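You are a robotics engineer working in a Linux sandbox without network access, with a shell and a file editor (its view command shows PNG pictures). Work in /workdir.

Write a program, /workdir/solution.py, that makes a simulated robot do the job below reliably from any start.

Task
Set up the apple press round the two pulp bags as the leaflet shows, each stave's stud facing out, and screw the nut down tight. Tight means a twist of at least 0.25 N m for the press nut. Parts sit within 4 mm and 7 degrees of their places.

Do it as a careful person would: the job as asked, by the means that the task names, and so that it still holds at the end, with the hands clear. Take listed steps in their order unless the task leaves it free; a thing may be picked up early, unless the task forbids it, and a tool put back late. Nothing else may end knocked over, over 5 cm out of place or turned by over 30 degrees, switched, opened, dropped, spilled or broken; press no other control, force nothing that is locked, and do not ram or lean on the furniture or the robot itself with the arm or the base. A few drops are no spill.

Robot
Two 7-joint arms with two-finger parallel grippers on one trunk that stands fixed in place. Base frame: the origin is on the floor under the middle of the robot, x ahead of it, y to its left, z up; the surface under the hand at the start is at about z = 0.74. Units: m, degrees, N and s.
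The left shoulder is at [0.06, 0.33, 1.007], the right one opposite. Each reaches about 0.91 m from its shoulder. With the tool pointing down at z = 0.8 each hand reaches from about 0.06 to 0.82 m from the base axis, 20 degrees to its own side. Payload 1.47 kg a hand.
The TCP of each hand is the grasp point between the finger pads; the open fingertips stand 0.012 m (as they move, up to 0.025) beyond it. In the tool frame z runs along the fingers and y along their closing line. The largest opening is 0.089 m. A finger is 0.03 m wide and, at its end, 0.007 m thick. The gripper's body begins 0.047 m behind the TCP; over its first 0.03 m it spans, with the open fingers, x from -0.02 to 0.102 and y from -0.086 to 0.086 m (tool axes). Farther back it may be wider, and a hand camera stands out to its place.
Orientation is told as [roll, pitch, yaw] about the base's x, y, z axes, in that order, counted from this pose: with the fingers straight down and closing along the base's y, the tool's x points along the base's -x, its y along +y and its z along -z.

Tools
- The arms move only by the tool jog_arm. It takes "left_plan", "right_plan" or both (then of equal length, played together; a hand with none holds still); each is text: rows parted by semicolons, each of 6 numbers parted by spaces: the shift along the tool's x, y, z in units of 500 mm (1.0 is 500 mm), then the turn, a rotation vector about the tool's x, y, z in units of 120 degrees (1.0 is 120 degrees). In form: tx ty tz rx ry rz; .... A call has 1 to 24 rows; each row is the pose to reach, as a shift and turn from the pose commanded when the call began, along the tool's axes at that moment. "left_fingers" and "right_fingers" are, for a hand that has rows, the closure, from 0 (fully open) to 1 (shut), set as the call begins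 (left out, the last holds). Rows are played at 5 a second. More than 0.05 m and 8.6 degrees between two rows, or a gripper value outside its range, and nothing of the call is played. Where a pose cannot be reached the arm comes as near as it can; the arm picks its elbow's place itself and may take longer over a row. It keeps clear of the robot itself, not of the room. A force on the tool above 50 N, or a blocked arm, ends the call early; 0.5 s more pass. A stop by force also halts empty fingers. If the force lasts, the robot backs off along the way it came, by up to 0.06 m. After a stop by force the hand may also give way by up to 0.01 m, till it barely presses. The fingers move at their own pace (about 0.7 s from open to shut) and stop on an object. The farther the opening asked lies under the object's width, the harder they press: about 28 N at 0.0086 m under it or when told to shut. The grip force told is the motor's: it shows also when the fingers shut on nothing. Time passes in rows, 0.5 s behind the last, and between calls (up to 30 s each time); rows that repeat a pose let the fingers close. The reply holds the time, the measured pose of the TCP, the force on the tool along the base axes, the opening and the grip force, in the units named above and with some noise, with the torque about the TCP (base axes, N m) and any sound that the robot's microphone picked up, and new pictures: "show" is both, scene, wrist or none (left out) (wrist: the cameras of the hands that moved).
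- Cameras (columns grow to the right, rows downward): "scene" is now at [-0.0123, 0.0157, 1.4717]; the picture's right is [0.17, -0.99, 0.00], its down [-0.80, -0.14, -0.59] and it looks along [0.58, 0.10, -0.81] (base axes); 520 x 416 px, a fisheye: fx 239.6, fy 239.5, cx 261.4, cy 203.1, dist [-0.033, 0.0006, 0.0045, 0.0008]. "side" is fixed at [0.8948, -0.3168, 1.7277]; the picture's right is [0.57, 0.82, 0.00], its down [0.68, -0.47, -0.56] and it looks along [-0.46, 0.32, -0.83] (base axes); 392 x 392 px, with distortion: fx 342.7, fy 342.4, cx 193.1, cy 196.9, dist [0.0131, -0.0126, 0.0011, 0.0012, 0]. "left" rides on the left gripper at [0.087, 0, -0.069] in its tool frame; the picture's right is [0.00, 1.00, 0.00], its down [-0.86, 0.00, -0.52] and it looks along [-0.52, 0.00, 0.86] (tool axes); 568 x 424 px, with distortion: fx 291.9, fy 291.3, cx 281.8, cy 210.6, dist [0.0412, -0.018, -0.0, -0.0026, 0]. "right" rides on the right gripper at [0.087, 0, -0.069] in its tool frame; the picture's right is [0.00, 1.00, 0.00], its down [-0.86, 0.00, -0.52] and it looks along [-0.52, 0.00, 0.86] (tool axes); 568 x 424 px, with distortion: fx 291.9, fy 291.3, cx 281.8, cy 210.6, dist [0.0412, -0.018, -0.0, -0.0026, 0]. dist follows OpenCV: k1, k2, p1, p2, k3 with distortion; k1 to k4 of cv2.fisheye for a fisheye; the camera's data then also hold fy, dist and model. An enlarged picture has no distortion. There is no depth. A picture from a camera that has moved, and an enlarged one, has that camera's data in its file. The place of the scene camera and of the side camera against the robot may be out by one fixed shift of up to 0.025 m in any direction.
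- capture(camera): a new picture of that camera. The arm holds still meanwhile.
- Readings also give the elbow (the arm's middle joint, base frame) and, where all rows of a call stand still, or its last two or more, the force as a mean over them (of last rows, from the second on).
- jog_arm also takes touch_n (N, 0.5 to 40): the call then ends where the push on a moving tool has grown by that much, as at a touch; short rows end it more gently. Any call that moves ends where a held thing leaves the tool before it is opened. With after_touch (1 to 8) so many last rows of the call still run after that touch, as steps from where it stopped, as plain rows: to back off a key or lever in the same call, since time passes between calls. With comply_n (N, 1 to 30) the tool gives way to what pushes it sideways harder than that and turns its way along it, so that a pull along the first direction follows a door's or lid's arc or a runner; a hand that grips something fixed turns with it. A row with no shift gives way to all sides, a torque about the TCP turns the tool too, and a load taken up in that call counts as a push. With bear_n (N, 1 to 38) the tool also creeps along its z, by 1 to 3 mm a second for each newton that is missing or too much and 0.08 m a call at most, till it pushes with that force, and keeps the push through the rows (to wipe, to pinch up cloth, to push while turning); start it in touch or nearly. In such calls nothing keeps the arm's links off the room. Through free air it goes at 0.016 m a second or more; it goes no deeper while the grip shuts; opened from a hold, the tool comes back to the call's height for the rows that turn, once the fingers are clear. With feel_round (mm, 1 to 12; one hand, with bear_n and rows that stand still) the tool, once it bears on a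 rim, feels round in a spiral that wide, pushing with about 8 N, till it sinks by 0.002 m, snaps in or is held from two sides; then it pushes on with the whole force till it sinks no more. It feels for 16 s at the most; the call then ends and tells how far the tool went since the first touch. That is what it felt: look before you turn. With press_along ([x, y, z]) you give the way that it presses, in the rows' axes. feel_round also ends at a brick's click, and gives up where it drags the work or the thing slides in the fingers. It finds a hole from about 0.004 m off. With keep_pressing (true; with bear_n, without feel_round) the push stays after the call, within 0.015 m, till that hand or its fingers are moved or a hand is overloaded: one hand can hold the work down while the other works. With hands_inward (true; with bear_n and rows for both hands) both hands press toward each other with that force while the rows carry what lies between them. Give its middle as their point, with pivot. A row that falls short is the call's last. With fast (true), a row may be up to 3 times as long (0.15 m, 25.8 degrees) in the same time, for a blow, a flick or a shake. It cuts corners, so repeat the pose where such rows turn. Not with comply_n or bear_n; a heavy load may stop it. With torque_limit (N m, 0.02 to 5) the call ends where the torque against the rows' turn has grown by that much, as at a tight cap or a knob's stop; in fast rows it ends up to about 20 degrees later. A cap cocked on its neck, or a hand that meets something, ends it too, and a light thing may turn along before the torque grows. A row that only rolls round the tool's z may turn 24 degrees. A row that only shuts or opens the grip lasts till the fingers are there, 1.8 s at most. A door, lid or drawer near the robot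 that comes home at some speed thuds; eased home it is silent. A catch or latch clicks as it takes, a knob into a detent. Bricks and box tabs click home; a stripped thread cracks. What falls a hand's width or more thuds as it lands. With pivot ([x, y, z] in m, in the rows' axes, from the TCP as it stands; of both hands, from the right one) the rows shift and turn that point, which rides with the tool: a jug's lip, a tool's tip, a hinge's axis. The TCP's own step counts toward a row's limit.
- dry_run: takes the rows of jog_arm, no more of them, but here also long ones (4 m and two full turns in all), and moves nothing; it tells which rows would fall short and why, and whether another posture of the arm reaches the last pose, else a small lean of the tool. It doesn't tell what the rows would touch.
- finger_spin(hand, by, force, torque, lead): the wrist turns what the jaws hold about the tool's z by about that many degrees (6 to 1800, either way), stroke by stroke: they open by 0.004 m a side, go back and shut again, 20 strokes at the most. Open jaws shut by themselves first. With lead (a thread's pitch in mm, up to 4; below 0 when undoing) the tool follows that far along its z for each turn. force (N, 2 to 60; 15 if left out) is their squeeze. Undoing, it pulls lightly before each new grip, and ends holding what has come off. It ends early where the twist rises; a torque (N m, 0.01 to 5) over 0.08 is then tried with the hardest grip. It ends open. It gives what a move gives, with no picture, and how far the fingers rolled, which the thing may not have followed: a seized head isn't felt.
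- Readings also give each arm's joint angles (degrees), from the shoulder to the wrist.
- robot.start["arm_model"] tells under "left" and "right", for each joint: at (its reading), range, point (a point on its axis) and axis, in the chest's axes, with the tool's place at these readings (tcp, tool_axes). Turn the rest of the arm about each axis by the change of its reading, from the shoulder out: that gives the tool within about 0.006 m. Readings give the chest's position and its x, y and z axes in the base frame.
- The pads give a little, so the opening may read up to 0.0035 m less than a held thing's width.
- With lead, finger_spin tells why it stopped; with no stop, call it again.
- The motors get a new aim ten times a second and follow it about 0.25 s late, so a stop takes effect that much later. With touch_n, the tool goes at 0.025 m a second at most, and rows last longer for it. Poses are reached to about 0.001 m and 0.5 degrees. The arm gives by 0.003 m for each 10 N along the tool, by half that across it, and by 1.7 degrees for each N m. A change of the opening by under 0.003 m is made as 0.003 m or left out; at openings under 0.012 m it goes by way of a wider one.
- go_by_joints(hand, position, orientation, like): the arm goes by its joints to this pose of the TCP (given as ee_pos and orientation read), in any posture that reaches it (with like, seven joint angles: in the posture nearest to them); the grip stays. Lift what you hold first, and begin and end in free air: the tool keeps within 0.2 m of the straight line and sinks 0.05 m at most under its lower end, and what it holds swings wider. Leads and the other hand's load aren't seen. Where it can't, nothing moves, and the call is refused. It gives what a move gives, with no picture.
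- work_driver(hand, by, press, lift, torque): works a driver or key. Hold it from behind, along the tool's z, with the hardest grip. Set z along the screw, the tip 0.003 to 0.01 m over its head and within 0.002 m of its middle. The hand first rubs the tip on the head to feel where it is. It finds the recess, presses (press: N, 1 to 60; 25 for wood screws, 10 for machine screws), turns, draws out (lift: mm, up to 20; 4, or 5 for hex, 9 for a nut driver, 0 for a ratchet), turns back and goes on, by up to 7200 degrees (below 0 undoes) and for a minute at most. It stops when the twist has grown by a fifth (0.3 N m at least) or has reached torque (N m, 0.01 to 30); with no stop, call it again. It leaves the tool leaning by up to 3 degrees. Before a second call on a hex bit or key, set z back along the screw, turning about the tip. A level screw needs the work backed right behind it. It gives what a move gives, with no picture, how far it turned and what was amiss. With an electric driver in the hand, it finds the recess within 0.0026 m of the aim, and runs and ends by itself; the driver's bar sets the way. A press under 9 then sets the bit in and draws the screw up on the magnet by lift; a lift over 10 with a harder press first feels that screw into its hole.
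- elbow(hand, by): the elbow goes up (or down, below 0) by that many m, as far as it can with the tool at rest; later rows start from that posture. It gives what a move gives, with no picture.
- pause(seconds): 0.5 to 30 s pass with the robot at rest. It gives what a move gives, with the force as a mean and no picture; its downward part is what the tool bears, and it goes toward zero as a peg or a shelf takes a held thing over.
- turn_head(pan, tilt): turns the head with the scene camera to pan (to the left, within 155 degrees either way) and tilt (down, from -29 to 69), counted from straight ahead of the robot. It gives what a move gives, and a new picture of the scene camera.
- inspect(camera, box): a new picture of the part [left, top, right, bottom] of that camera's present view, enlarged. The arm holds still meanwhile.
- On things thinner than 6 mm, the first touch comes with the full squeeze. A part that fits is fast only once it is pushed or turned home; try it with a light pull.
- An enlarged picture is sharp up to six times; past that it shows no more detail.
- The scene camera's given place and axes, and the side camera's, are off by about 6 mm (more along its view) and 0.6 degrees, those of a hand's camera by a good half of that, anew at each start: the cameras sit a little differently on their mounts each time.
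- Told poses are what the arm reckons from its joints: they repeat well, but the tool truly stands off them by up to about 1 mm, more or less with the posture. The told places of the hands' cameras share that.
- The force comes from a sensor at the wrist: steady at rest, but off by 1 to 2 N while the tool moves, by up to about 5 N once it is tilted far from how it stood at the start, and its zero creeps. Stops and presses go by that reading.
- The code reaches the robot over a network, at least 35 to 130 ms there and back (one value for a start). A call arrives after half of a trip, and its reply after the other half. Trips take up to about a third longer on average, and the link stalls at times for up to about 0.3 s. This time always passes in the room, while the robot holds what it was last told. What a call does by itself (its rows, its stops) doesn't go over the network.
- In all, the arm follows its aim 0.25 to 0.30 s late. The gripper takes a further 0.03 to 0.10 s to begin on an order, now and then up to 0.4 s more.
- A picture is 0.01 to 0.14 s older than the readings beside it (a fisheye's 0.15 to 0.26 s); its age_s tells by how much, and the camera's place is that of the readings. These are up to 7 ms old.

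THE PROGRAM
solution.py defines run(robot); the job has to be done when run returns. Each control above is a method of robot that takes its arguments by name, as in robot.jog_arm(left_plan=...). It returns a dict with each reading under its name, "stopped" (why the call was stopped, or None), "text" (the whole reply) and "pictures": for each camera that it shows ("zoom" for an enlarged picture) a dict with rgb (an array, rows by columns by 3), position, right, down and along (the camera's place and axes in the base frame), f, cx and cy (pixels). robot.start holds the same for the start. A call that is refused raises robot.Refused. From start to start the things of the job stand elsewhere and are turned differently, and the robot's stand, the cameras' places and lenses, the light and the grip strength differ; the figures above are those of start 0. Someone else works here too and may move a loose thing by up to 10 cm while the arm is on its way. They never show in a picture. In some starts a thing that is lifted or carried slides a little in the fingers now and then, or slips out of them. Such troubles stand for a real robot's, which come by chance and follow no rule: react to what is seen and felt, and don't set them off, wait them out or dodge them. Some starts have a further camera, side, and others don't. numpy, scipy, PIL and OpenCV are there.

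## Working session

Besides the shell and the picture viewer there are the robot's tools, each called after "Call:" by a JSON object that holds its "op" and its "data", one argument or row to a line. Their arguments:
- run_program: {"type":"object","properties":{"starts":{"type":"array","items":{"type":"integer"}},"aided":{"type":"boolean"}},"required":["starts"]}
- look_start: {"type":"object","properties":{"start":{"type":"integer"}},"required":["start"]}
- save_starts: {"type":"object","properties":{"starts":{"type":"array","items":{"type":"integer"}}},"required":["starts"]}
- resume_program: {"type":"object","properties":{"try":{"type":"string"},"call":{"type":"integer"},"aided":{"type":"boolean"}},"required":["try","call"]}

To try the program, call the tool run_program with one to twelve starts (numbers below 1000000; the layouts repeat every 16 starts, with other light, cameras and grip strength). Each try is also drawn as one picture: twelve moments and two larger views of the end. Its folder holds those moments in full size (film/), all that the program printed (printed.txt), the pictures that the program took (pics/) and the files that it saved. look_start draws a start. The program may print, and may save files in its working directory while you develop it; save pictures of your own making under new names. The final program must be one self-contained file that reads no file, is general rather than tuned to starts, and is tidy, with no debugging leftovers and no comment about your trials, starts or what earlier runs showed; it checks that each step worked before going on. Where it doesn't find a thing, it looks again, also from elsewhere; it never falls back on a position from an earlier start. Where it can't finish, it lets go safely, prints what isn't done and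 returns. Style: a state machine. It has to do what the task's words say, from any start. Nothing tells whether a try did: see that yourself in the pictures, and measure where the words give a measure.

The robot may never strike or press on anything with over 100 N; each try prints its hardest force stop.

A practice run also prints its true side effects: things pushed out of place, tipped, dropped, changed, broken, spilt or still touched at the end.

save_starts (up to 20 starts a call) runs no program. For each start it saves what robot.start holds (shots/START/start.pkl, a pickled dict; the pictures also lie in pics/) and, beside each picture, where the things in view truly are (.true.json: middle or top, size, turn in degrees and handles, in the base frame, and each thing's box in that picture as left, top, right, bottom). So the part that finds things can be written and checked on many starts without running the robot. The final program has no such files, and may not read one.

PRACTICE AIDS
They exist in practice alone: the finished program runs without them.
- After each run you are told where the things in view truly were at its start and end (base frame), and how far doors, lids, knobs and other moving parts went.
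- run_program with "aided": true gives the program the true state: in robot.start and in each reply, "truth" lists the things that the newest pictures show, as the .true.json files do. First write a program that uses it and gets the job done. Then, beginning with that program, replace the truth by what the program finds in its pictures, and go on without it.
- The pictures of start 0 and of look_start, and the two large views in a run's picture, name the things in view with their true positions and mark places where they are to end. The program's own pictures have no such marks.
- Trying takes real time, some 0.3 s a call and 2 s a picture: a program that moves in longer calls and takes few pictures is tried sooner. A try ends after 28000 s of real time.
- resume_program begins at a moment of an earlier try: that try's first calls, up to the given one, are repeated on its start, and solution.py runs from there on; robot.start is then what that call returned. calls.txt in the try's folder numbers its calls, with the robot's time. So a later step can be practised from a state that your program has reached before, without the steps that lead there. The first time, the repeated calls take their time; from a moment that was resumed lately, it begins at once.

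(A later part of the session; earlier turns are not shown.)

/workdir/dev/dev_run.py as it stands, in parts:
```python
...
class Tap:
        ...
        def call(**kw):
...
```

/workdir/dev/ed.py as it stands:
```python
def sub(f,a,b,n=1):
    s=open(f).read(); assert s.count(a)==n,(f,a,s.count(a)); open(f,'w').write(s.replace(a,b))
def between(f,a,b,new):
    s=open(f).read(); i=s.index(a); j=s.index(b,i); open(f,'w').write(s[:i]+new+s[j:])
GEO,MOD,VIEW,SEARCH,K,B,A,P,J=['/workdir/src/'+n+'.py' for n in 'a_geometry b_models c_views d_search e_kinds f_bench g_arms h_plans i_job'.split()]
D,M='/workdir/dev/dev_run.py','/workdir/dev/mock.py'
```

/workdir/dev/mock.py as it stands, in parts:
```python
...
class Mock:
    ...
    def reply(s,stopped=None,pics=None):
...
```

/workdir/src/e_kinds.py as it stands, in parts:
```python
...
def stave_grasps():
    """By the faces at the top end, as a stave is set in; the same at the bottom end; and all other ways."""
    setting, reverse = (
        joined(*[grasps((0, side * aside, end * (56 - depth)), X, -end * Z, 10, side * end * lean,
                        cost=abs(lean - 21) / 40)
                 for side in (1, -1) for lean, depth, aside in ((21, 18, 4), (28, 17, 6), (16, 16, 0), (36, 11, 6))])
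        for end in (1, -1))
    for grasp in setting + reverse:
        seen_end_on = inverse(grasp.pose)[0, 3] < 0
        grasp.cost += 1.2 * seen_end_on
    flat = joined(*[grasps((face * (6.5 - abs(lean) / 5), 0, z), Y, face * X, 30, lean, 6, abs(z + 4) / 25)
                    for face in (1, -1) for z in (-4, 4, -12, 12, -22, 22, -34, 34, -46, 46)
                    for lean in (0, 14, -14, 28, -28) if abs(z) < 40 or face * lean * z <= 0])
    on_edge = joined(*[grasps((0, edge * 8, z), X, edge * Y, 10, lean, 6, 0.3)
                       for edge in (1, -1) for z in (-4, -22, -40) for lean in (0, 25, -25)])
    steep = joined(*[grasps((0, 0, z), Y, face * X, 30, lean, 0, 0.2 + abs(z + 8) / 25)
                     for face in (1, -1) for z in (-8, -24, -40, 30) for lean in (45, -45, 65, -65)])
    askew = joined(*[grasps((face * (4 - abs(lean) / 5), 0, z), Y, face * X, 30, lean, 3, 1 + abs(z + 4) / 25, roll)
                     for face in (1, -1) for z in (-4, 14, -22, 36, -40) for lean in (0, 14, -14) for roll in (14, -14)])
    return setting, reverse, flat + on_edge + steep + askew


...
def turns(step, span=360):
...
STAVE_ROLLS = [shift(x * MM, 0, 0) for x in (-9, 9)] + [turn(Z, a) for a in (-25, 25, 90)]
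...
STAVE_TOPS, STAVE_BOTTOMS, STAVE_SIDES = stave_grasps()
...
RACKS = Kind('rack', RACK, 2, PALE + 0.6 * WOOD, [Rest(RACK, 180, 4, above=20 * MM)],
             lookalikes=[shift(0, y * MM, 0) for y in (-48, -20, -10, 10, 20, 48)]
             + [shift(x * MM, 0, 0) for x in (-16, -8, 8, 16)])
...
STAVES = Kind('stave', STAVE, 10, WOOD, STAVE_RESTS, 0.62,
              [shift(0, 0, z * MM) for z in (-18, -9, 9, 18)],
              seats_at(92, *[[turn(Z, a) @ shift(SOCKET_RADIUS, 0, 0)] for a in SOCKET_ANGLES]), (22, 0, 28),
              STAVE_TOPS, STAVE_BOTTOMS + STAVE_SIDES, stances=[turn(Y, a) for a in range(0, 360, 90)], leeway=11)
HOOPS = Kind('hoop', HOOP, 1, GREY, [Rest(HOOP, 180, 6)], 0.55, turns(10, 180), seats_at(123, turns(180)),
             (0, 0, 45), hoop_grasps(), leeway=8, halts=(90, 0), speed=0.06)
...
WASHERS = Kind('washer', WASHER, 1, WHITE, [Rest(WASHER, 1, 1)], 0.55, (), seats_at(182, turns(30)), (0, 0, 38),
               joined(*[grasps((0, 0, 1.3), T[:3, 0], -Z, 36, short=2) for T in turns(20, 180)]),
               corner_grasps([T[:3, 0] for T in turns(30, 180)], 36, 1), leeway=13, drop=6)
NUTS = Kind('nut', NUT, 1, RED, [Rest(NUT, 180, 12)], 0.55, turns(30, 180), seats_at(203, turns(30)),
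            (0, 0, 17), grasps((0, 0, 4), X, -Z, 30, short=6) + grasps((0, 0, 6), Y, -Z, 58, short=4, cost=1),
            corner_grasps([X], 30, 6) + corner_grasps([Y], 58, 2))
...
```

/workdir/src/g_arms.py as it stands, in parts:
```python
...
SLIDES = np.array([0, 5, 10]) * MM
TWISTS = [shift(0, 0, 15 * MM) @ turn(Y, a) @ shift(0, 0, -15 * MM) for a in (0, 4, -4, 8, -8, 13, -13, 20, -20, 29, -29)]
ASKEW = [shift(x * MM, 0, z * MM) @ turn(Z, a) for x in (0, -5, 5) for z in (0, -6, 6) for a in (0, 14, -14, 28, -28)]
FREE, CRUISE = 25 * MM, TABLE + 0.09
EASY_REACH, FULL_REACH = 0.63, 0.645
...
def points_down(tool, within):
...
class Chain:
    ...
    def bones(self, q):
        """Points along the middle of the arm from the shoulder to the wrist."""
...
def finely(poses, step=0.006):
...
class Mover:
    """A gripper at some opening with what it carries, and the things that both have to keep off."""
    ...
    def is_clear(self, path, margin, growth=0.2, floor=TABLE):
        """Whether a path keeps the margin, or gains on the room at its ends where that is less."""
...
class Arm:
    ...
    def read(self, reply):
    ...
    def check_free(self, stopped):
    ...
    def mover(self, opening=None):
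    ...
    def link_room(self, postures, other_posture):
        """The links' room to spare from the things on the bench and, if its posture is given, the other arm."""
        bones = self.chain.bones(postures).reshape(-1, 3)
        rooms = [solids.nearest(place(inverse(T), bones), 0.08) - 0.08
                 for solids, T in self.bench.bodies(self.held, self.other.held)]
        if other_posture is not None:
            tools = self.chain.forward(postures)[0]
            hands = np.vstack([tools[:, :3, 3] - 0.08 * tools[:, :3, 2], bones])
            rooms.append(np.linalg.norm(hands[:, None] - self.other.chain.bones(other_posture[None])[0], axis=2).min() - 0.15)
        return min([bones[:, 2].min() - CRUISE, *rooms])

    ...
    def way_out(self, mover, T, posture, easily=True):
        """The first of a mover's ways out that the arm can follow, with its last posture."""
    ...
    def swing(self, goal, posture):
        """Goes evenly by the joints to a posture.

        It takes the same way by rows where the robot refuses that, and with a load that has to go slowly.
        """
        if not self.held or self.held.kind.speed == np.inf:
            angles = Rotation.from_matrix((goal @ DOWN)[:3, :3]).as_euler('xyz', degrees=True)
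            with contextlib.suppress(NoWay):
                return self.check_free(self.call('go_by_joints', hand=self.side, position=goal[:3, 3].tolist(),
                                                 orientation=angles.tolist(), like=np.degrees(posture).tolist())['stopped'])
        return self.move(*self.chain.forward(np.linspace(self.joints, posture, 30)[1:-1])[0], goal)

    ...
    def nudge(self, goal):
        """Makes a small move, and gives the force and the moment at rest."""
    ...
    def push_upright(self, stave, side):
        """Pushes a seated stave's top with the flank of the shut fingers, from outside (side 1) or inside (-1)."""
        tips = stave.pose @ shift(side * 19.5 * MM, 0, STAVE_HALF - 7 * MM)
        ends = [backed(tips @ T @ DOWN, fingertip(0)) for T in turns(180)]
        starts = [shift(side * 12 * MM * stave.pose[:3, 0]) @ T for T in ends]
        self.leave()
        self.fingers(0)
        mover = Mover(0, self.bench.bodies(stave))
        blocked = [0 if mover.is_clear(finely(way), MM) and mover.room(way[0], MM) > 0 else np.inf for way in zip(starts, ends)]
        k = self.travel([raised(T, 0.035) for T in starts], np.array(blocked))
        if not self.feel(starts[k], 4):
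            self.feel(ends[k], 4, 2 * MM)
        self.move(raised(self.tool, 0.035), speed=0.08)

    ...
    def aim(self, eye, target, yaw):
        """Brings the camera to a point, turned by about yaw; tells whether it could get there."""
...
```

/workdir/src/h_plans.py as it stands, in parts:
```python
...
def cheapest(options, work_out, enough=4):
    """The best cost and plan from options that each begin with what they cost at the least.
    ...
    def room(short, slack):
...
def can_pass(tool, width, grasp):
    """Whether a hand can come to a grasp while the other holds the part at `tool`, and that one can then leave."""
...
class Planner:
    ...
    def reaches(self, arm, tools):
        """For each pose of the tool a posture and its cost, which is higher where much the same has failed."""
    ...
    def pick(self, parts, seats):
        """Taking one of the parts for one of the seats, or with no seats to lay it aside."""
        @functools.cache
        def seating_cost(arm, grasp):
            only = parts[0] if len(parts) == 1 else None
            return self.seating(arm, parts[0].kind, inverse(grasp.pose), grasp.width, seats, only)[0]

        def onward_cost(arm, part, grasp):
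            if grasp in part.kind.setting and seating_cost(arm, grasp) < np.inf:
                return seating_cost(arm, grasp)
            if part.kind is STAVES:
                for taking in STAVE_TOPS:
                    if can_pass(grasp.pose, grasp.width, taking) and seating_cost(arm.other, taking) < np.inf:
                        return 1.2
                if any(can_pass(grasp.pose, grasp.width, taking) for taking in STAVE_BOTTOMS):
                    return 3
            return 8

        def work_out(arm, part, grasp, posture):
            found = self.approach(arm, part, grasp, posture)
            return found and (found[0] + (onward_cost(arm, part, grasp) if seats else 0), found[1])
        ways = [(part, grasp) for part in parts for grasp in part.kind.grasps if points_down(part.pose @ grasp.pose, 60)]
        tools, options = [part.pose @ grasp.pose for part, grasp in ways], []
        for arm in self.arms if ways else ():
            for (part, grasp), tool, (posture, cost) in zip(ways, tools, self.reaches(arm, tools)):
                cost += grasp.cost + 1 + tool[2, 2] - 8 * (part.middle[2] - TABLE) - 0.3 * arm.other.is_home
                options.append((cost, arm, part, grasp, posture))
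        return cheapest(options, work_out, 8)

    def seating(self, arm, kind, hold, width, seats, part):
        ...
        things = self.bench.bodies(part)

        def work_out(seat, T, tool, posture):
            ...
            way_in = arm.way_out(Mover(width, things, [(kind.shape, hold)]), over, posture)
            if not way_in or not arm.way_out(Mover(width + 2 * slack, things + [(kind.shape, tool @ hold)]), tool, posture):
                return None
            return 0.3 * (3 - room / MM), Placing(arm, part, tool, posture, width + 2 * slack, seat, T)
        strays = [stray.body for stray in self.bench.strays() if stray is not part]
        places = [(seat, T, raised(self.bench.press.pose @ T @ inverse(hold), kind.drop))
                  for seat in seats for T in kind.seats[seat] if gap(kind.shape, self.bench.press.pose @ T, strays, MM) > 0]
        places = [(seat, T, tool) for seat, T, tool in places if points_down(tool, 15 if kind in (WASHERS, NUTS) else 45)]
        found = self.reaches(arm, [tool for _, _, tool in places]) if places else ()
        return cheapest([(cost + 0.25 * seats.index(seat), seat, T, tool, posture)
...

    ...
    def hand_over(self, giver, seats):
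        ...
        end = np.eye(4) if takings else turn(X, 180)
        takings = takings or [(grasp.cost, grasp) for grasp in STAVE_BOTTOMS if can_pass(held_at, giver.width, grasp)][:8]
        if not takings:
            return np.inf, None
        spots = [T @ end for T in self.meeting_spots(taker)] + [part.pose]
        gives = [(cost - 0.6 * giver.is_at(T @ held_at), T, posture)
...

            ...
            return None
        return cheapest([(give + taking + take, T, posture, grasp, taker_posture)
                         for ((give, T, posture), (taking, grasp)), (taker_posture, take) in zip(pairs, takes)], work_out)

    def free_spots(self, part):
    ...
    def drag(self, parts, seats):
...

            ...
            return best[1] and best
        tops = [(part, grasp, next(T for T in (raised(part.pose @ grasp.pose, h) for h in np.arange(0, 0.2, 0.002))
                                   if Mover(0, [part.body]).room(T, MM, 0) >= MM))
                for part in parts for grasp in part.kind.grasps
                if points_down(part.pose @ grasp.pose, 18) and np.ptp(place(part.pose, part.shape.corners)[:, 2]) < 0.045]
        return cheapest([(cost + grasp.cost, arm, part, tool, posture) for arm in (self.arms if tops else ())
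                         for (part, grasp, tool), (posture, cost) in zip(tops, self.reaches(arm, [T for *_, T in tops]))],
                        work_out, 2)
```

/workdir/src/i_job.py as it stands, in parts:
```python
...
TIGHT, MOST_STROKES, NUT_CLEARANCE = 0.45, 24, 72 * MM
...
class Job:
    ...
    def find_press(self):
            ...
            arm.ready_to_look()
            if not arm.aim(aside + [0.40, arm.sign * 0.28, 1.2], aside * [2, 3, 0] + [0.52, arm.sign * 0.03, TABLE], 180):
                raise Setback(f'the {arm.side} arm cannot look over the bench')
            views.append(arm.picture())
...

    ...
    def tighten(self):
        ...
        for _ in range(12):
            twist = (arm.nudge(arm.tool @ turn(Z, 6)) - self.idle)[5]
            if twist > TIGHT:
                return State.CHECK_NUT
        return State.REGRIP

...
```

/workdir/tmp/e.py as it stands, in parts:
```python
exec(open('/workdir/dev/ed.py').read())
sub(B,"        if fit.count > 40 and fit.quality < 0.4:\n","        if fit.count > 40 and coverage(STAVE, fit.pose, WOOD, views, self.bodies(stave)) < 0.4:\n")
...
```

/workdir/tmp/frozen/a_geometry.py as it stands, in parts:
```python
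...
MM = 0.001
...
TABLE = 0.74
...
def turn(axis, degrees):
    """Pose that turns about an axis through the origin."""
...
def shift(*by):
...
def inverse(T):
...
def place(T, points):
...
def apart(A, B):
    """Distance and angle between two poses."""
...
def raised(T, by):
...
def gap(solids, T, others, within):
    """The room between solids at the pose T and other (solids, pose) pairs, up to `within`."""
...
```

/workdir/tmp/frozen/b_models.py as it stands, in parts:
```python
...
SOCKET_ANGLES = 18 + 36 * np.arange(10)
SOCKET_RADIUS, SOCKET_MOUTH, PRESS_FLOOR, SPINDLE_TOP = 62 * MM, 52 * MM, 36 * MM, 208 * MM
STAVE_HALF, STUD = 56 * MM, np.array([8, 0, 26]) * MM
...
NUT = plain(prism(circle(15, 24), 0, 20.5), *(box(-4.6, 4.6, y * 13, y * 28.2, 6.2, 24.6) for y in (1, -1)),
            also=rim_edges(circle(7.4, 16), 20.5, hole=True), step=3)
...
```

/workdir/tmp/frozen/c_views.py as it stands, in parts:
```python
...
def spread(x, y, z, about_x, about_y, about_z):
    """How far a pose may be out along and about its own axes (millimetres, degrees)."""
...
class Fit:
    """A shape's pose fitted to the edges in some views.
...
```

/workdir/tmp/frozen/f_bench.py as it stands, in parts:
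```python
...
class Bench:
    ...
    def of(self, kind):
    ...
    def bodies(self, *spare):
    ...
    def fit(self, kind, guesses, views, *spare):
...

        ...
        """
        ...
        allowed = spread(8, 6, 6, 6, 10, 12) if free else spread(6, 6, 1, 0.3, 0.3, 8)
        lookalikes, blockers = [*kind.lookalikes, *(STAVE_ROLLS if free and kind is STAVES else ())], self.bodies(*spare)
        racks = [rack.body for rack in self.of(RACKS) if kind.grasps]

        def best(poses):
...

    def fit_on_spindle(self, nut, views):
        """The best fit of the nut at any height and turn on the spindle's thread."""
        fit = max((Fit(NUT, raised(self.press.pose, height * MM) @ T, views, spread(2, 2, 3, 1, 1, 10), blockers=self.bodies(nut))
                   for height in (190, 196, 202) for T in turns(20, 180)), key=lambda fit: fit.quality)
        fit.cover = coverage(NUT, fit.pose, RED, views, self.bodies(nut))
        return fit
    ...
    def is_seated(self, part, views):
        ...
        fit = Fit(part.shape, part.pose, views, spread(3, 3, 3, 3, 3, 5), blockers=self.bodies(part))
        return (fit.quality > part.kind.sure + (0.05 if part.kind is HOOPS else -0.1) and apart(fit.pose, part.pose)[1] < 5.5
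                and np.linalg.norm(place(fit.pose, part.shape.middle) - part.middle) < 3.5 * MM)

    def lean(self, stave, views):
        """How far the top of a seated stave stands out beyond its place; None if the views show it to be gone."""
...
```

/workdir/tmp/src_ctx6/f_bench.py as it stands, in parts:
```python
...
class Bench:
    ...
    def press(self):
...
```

```bash
cd /workdir && cp -r src /workdir/dev/src_before_tidy && python3 - <<'EOF'
exec(open('dev/ed.py').read())
sub(MOD,"SOCKET_RADIUS, SOCKET_MOUTH, PRESS_FLOOR, SPINDLE_TOP = 62 * MM, 52 * MM, 36 * MM, 208 * MM","SOCKET_RADIUS, PRESS_FLOOR = 62 * MM, 36 * MM")
sub(K,"""                     for face in (1, -1) for z in (-4, 14, -22, 36, -40) for lean in (0, 14, -14) for roll in (14, -14)])""",
"""                     for face in (1, -1) for z in (-4, 14, -22, 36, -40)
                     for lean in (0, 14, -14) for roll in (14, -14)])""")
sub(B,"""        lookalikes, blockers = [*kind.lookalikes, *(STAVE_ROLLS if free and kind is STAVES else ())], self.bodies(*spare)
        racks = [rack.body for rack in self.of(RACKS) if kind.grasps]
""","""        lookalikes = [*kind.lookalikes, *(STAVE_ROLLS if free and kind is STAVES else ())]
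        blockers, racks = self.bodies(*spare), [rack.body for rack in self.of(RACKS) if kind.grasps]
""")
sub(B,"""        fit = max((Fit(NUT, raised(self.press.pose, height * MM) @ T, views, spread(2, 2, 3, 1, 1, 10), blockers=self.bodies(nut))
                   for height in (190, 196, 202) for T in turns(20, 180)), key=lambda fit: fit.quality)
""","""        guesses = [raised(self.press.pose, height * MM) @ T for height in (190, 196, 202) for T in turns(20, 180)]
        fits = [Fit(NUT, T, views, spread(2, 2, 3, 1, 1, 10), blockers=self.bodies(nut)) for T in guesses]
        fit = max(fits, key=lambda fit: fit.quality)
""")
sub(B,"""        return (fit.quality > part.kind.sure + (0.05 if part.kind is HOOPS else -0.1) and apart(fit.pose, part.pose)[1] < 5.5
                and np.linalg.norm(place(fit.pose, part.shape.middle) - part.middle) < 3.5 * MM)
""","""        return (fit.quality > part.kind.sure + (0.05 if part.kind is HOOPS else -0.1)
                and apart(fit.pose, part.pose)[1] < 5.5
                and np.linalg.norm(place(fit.pose, part.shape.middle) - part.middle) < 3.5 * MM)
""")
sub(A,"""TWISTS = [shift(0, 0, 15 * MM) @ turn(Y, a) @ shift(0, 0, -15 * MM) for a in (0, 4, -4, 8, -8, 13, -13, 20, -20, 29, -29)]
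""","""TWISTS = [shift(0, 0, 15 * MM) @ turn(Y, a) @ shift(0, 0, -15 * MM)
          for a in (0, 4, -4, 8, -8, 13, -13, 20, -20, 29, -29)]
""")
sub(A,"""            rooms.append(np.linalg.norm(hands[:, None] - self.other.chain.bones(other_posture[None])[0], axis=2).min() - 0.15)
""","""            other_bones = self.other.chain.bones(other_posture[None])[0]
            rooms.append(np.linalg.norm(hands[:, None] - other_bones, axis=2).min() - 0.15)
""")
sub(A,"""                return self.check_free(self.call('go_by_joints', hand=self.side, position=goal[:3, 3].tolist(),
                                                 orientation=angles.tolist(), like=np.degrees(posture).tolist())['stopped'])
""","""                reply = self.call('go_by_joints', hand=self.side, position=goal[:3, 3].tolist(),
                                  orientation=angles.tolist(), like=np.degrees(posture).tolist())
                return self.check_free(reply['stopped'])
""")
sub(A,"""        blocked = [0 if mover.is_clear(finely(way), MM) and mover.room(way[0], MM) > 0 else np.inf for way in zip(starts, ends)]
""","""        blocked = [0 if mover.is_clear(finely(way), MM) and mover.room(way[0], MM) > 0 else np.inf
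                   for way in zip(starts, ends)]
""")
sub(P,"""        ways = [(part, grasp) for part in parts for grasp in part.kind.grasps if points_down(part.pose @ grasp.pose, 60)]
""","""        ways = [(part, grasp) for part in parts for grasp in part.kind.grasps
                if points_down(part.pose @ grasp.pose, 60)]
""")
sub(P,"""            if not way_in or not arm.way_out(Mover(width + 2 * slack, things + [(kind.shape, tool @ hold)]), tool, posture):
""","""            opened = Mover(width + 2 * slack, things + [(kind.shape, tool @ hold)])
            if not way_in or not arm.way_out(opened, tool, posture):
""")
sub(P,"""        places = [(seat, T, raised(self.bench.press.pose @ T @ inverse(hold), kind.drop))
                  for seat in seats for T in kind.seats[seat] if gap(kind.shape, self.bench.press.pose @ T, strays, MM) > 0]
        places = [(seat, T, tool) for seat, T, tool in places if points_down(tool, 15 if kind in (WASHERS, NUTS) else 45)]
""","""        press, tilt = self.bench.press.pose, 15 if kind in (WASHERS, NUTS) else 45
        places = [(seat, T, raised(press @ T @ inverse(hold), kind.drop))
                  for seat in seats for T in kind.seats[seat] if gap(kind.shape, press @ T, strays, MM) > 0]
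        places = [(seat, T, tool) for seat, T, tool in places if points_down(tool, tilt)]
""")
sub(P,"""        takings = takings or [(grasp.cost, grasp) for grasp in STAVE_BOTTOMS if can_pass(held_at, giver.width, grasp)][:8]
""","""        if not takings:
            takings = [(grasp.cost, grasp) for grasp in STAVE_BOTTOMS if can_pass(held_at, giver.width, grasp)][:8]
""")
sub(P,"""        return cheapest([(give + taking + take, T, posture, grasp, taker_posture)
                         for ((give, T, posture), (taking, grasp)), (taker_posture, take) in zip(pairs, takes)], work_out)
""","""        options = [(give + taking + take, T, posture, grasp, taker_posture)
                   for ((give, T, posture), (taking, grasp)), (taker_posture, take) in zip(pairs, takes)]
        return cheapest(options, work_out)
""")
sub(P,"""        tops = [(part, grasp, next(T for T in (raised(part.pose @ grasp.pose, h) for h in np.arange(0, 0.2, 0.002))
                                   if Mover(0, [part.body]).room(T, MM, 0) >= MM))
                for part in parts for grasp in part.kind.grasps
                if points_down(part.pose @ grasp.pose, 18) and np.ptp(place(part.pose, part.shape.corners)[:, 2]) < 0.045]
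        return cheapest([(cost + grasp.cost, arm, part, tool, posture) for arm in (self.arms if tops else ())
                         for (part, grasp, tool), (posture, cost) in zip(tops, self.reaches(arm, [T for *_, T in tops]))],
                        work_out, 2)
""","""        low = [part for part in parts if np.ptp(place(part.pose, part.shape.corners)[:, 2]) < 0.045]
        tops = [(part, grasp, next(T for T in (raised(part.pose @ grasp.pose, h) for h in np.arange(0, 0.2, 0.002))
                                   if Mover(0, [part.body]).room(T, MM, 0) >= MM))
                for part in low for grasp in part.kind.grasps if points_down(part.pose @ grasp.pose, 18)]
        tools = [tool for _, _, tool in tops]
        options = [(cost + grasp.cost, arm, part, tool, posture) for arm in (self.arms if tops else ())
                   for (part, grasp, tool), (posture, cost) in zip(tops, self.reaches(arm, tools))]
        return cheapest(options, work_out, 2)
""")
sub(J,"""            if not arm.aim(aside + [0.40, arm.sign * 0.28, 1.2], aside * [2, 3, 0] + [0.52, arm.sign * 0.03, TABLE], 180):
""","""            eye, target = aside + [0.40, arm.sign * 0.28, 1.2], aside * [2, 3, 0] + [0.52, arm.sign * 0.03, TABLE]
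            if not arm.aim(eye, target, 180):
""")
sub(J,"""            twist = (arm.nudge(arm.tool @ turn(Z, 6)) - self.idle)[5]
            if twist > TIGHT:
""","""            if (arm.nudge(arm.tool @ turn(Z, 6)) - self.idle)[5] > TIGHT:
""")
EOF
awk 'length>120{print FILENAME":"FNR": "$0}' src/*.py; cat dev/dev_run.py; python3 -m pyflakes --version; python3 -m pycodestyle --version
```

```text
# ---- development harness (not part of the final program)
import base64, io, pickle, time, traceback, zlib
np.set_printoptions(precision=2, suppress=True, linewidth=220)
RESUME = None
STOP_AFTER = None
LOG = []


class Tap:
    def __init__(self, robot, n=0):
        self.robot, self.n, self.t, self.replies = robot, n, robot.start['t'], {}
        self.start, self.Refused = robot.start, robot.Refused

    def __getattr__(self, name):
        def call(**kw):
            try:
                r = getattr(self.robot, name)(**kw)
            except self.Refused as e:
                note('   REFUSED', name, e); self.replies.setdefault(('refused', self.n), []).append((name, str(e), kw)); raise
            self.n += 1; self.t = r.get('t', self.t)
            self.replies[self.n] = (name, kw, {k: v for k, v in r.items() if k != 'pictures'}, list(r.get('pictures') or {}))
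            if r.get('stopped'): note('   stop', self.n, r['stopped'][:150])
            if 'sound' in r.get('text', '') or 'heard' in r.get('text', ''): note('   SOUND', self.n, [l for l in r['text'].splitlines() if 'sound' in l or 'heard' in l])
            return r
        return call


def note(*a):
    line = ' '.join(str(round(float(x), 3)) if isinstance(x, (float, np.floating)) else str(x) for x in a)
    LOG.append(line)
    with open('log.txt', 'a') as f: f.write(line + '\n')


def mm(T):
    x = untwist(T); return np.r_[x[:3] * 1000, np.degrees(x[3:])].round(1)


def _truth(arm):
    t = arm.robot.replies[arm.robot.n][2].get('truth') or []
    h = [x for x in t if 'hoop' in x['name']]; s = [x for x in t if x['name'] == 'stave']
    if not h or len(s) < 10: return ''
    c = np.array([x['centre'] for x in s])[:, :2] * 1000; m = c.mean(0)
    o = np.argsort(np.degrees(np.arctan2(*(c - m).T[::-1])) % 360)
    return f"{(np.array(h[0]['centre']) * 1000).round()} {h[0]['tilt']} {''.join(str(s[i]['tilt']) for i in o)} r {np.linalg.norm(c - m, axis=1).mean():.2f}"


def _statics():
    out = {}
    for k in KINDS:
        out[id(k)] = ('kind', k.name); out[id(k.shape)] = ('shape', k.name)
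        for i, g in enumerate(k.grasps): out[id(g)] = ('grasp', k.name, i)
    return out


def freeze(job):
    st = _statics()
    class P(pickle.Pickler):
        def persistent_id(self, o):
            if o is job.arms[0].robot: return ('robot',)
            if isinstance(o, type) and globals().get(o.__name__) is o: return ('class', o.__name__)
            return st.get(id(o))
    f = io.BytesIO(); P(f).dump(job); return zlib.compress(f.getvalue())


def thaw(data, robot):
    kinds = {k.name: k for k in KINDS}
    class U(pickle.Unpickler):
        def persistent_load(self, p):
            if p[0] == 'robot': return robot
            if p[0] == 'class': return globals()[p[1]]
            k = kinds[p[1]]
            return k if p[0] == 'kind' else k.shape if p[0] == 'shape' else k.grasps[min(p[2], len(k.grasps) - 1)]
    job = U(io.BytesIO(zlib.decompress(data))).load()
    job.__dict__.setdefault('truings', 3)
    for a in job.arms:
        if 'force' in a.__dict__: a.wrench = np.append(a.force, a.moment); job.idle = np.r_[0, 0, 0, 0, 0, job.idle_twist]
    return job


def tell_plan(p):
    if p is None: return ''
    s = f'{type(p).__name__} {p.arm.side[0]} {p.part.kind.name} at {(p.part.middle*1000).round().astype(int)} tip {(place(inverse(p.part.pose), p.tool[:3,3])*1000).round().astype(int) if type(p).__name__ in ("Pick","Drag") else (p.tool[:3,3]*1000).round().astype(int)} z {p.tool[:3,2]}'
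    for k in ('opening', 'seat', 'by'):
        if hasattr(p, k): s += f' {k} {np.round(getattr(p, k), 3) if getattr(p, k) is not None else None}'
    if hasattr(p, 'way'): s += f' way {len(p.way)}'
    return s


SNAPS, FITS = [], []


def _wrap_state(name):
    inner = getattr(Job, name)
    def state(self):
        tap = self.arms[0].robot
        SNAPS.append((tap.n, name, freeze(self)))
        note(f'[{tap.n} t={tap.t:.0f} cpu={time.process_time():.0f}]', name.upper(), tell_plan(self.plan) if name in ('look', 'hand_over', 'line_up') else '')
        if STOP_AFTER and STOP_AFTER(self, name): return State.DONE
        try:
            return inner(self)
        except Setback as e:
            note('   SETBACK', e); raise
    setattr(Job, name, state)


for _s in State:
    if _s is not State.DONE: _wrap_state(_s.name.lower())


def _wrap(owner, name, tell):
    inner = owner[name] if isinstance(owner, dict) else getattr(owner, name)
    def f(*a, **k):
        first = len(FITS); before = tell(*a) if tell else None
        try:
            r = inner(*a, **k)
        except Setback:
            r = 'setback'; raise
        finally:
            best = max(FITS[first:], key=lambda f: f.merit, default=None)
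            if before: before(locals().get('r'), best)
            del FITS[first:]
        return r
    owner.__setitem__(name, f) if isinstance(owner, dict) else setattr(owner, name, f)


_fit_init = Fit.__init__
def _fit(self, *a, **k):
    _fit_init(self, *a, **k); FITS.append(self)
Fit.__init__ = _fit


def _moved(label, part):
    T = part.pose
    return lambda r, f: note('  ', label, part.kind.name, r if isinstance(r, (bool, np.bool_, str)) else '', *(('q', f.quality, 'c', f.cover, 'n', f.count, mm(inverse(T) @ f.pose)) if f else ()))


def _parts(b):
    def tell(r, f):
        note('   found', ' '.join(f'{k.name[:5]}:{len(b.of(k))}' for k in KINDS), 'MISSING ' + ','.join(k.name for k in KINDS if b.missing(k)) if any(map(b.missing, KINDS)) else '')
    return tell


_wrap(Arm, 'nudge', lambda a, g: lambda r, f: note('   nudge', (a.held.pose[:3, 3] * 1000) if a.held else '', round(heading(a.tool)), a.wrench))
_wrap(Bench, 'lean', lambda b, *a: lambda r, f: (r is None or abs(r) > 0.002) and note('   lean', r and r * 1000))
_wrap(Bench, 'fit_on_spindle', lambda b, *a: lambda r, f: note('   nut height', (r.pose[2, 3] - TABLE) * 1000, r.quality))
_wrap(Job, 'tighten', lambda j: lambda r, f, a=j.holder: note('   twist', (a.wrench - j.idle)[5]))
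_wrap(Bench, 'refit', lambda b, p, v, m: _moved('refit', p) if len(v) == 1 else (lambda r, f, m=_moved('refit', p): r or m(r, f)))
_wrap(Bench, 'press_as_shown', lambda b, *a: _moved('press', b.press))
_wrap(Bench, 'is_seated', lambda b, p, *a: _moved('seated', p))
_wrap(Bench, 'survey', lambda b, *a: _parts(b))
_wrap(Arm, 'measure_load', lambda a, *v: _moved('load', a.held))
_wrap(Arm, 'grip', lambda a, p, w: lambda r, f: note('   grip', a.opening * 1000, a.wrench[:3], a.other.wrench[:3]))
_wrap(Arm, 'feel', lambda a, g, *k: lambda r, f: note('   feel', r, mm(inverse(g) @ a.tool), a.wrench))
_wrap(Arm, 'ease_in', lambda a, w, o: lambda r, f: note('   ease', mm(inverse(w[-1]) @ a.tool), a.wrench[:3]))
_wrap(globals(), 'calibrate', lambda p, v: lambda r, f: note('   calibrate', r[1], r[0][:3, 3] * 1000, heading(r[0]), *[mm(inverse(c.told) @ c.mount) for c in dict.fromkeys(w.camera for w in v)]))
_wrap(globals(), 'find_stud', lambda s, v, b: (lambda r, f, T=s.pose: note('   stud', s.stud_seen, 'flip', round(apart(T, s.pose)[1]), np.array([stud_mark(s.pose @ t, v, b) for t in STAVE_TWINS]))) if len(v) == 1 else None)


def run(robot):
    if RESUME:
        n, name, data = pickle.loads(base64.b85decode(RESUME))
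        tap = Tap(robot, n); job = thaw(data, tap); state = State[name.upper()]
    else:
        tap = Tap(robot); job = Job(tap); state = State.FIND_PRESS
    try:
        job.run(state)
    except Exception:
        note(traceback.format_exc()); print(traceback.format_exc()[-1200:])
    finally:
        note('END', tap.n, tap.t, time.process_time())
        SNAPS.append((tap.n, 'finish', freeze(job)))
        pickle.dump(dict(snaps=SNAPS, replies=tap.replies), open('trace.pkl', 'wb'))
    return job
python3.13: No module named pyflakes
python3.13: No module named pycodestyle
```

```bash
cd /workdir && python3 dev/build.py final && python3 - <<'EOF'
import re
L=open('/workdir/solution.py').read().split('\n')
for i,l in enumerate(L):
    if l.startswith('# -----') or l.startswith('def run'):
        print(i+1,[x[:30] for x in L[i-3:i+3]])
# blank line runs
n=0
for i,l in enumerate(L):
    if l=='': n+=1
    else:
        if n>2: print('blank run',i,n)
        if (l.startswith('def ') or l.startswith('class ') or l.startswith('@')) and n!=2 and not L[i-1].startswith('@') : print('spacing',i+1,l[:40],n)
        n=0
    if l!=l.rstrip(): print('trail',i+1)
EOF
cat dev/mocks.sh; python3 dev/build.py; sh dev/mocks.sh 21 23; sleep 5; while pgrep -f dev/mock.py >/dev/null; do sleep 5; done; tail -n 6 tmp/m21.out tmp/m23.out
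```

```text
2424 lines
25 ['EVEN_STEPS = 1.2207440846 ** -', '', '', '# ----------------------------', '', 'def turn(axis, degrees):']
93 ['    return shift(x, y, TABLE +', '', '', '# ----------------------------', '', 'def rectangle(x0, x1, y0, y1):']
307 ['LEAFLET = leaflet_shape()', '', '', '# ----------------------------', '', 'FULL_OPENING = 88.9 * MM']
354 ['FINGERTIPS = fingertip_shape()', '', '', '# ----------------------------', '', 'class Camera:']
607 ['    return press, np.concatena', '', '', '# ----------------------------', '', 'WOOD, PALE, RED, WHITE, GREY =']
753 ['    return sorted((view for vi', '', '', '# ----------------------------', '', 'class Grasp:']
896 ['         (BRIDGES, (0,)), (WAS', '', '', '# ----------------------------', '', 'MARGINS = 0.12, 0.04, -0.08']
1136 ['        return (spots @ hull[:', '', '', '# ----------------------------', '', 'DOWN = pose(np.diag([-1.0, 1.0']
1648 ['        return self.travel(goa', '', '', '# ----------------------------', '', '# Each plan names the arm and ']
1903 ['        return cheapest(option', '', '', '# ----------------------------', '', '# Where the left camera looks ']
2423 ['        return State.DONE', '', '', 'def run(robot):', '    Job(robot).run()', '']
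spacing 27 def turn(axis, degrees): 1
spacing 95 def rectangle(x0, x1, y0, y1): 1
spacing 356 class Camera: 1
spacing 755 class Grasp: 1
#!/bin/bash
# mocks.sh n n ...: runs mock episodes two at a time in the background on a frozen copy of the sources
cd /workdir; export OMP_NUM_THREADS=1
rm -rf tmp/frozen; cp -r src tmp/frozen; export SRC=/workdir/tmp/frozen
( printf '%s\n' "$@" | nice xargs -P 2 -I{} sh -c 'python3 dev/mock.py {} > "tmp/m$(echo {} | cut -d" " -f1).out" 2>&1' ) > /dev/null 2>&1 &
2595 lines
==> tmp/m21.out <==
HAND_OVER: the stave has slid in the fingers
The press is set up and the nut is tight.
MOCK 21 t 885 cpu 175 hits 0 bad [] states {'survey': 0, 'drag': 0, 'set_down': 0, 'hand_over': 11, 'recover': 1}

==> tmp/m23.out <==
The press is set up and the nut is tight.
MOCK 23 t 972 cpu 207 hits 0 bad [] states {'survey': 1, 'drag': 1, 'set_down': 0, 'hand_over': 11, 'recover': 0}
```

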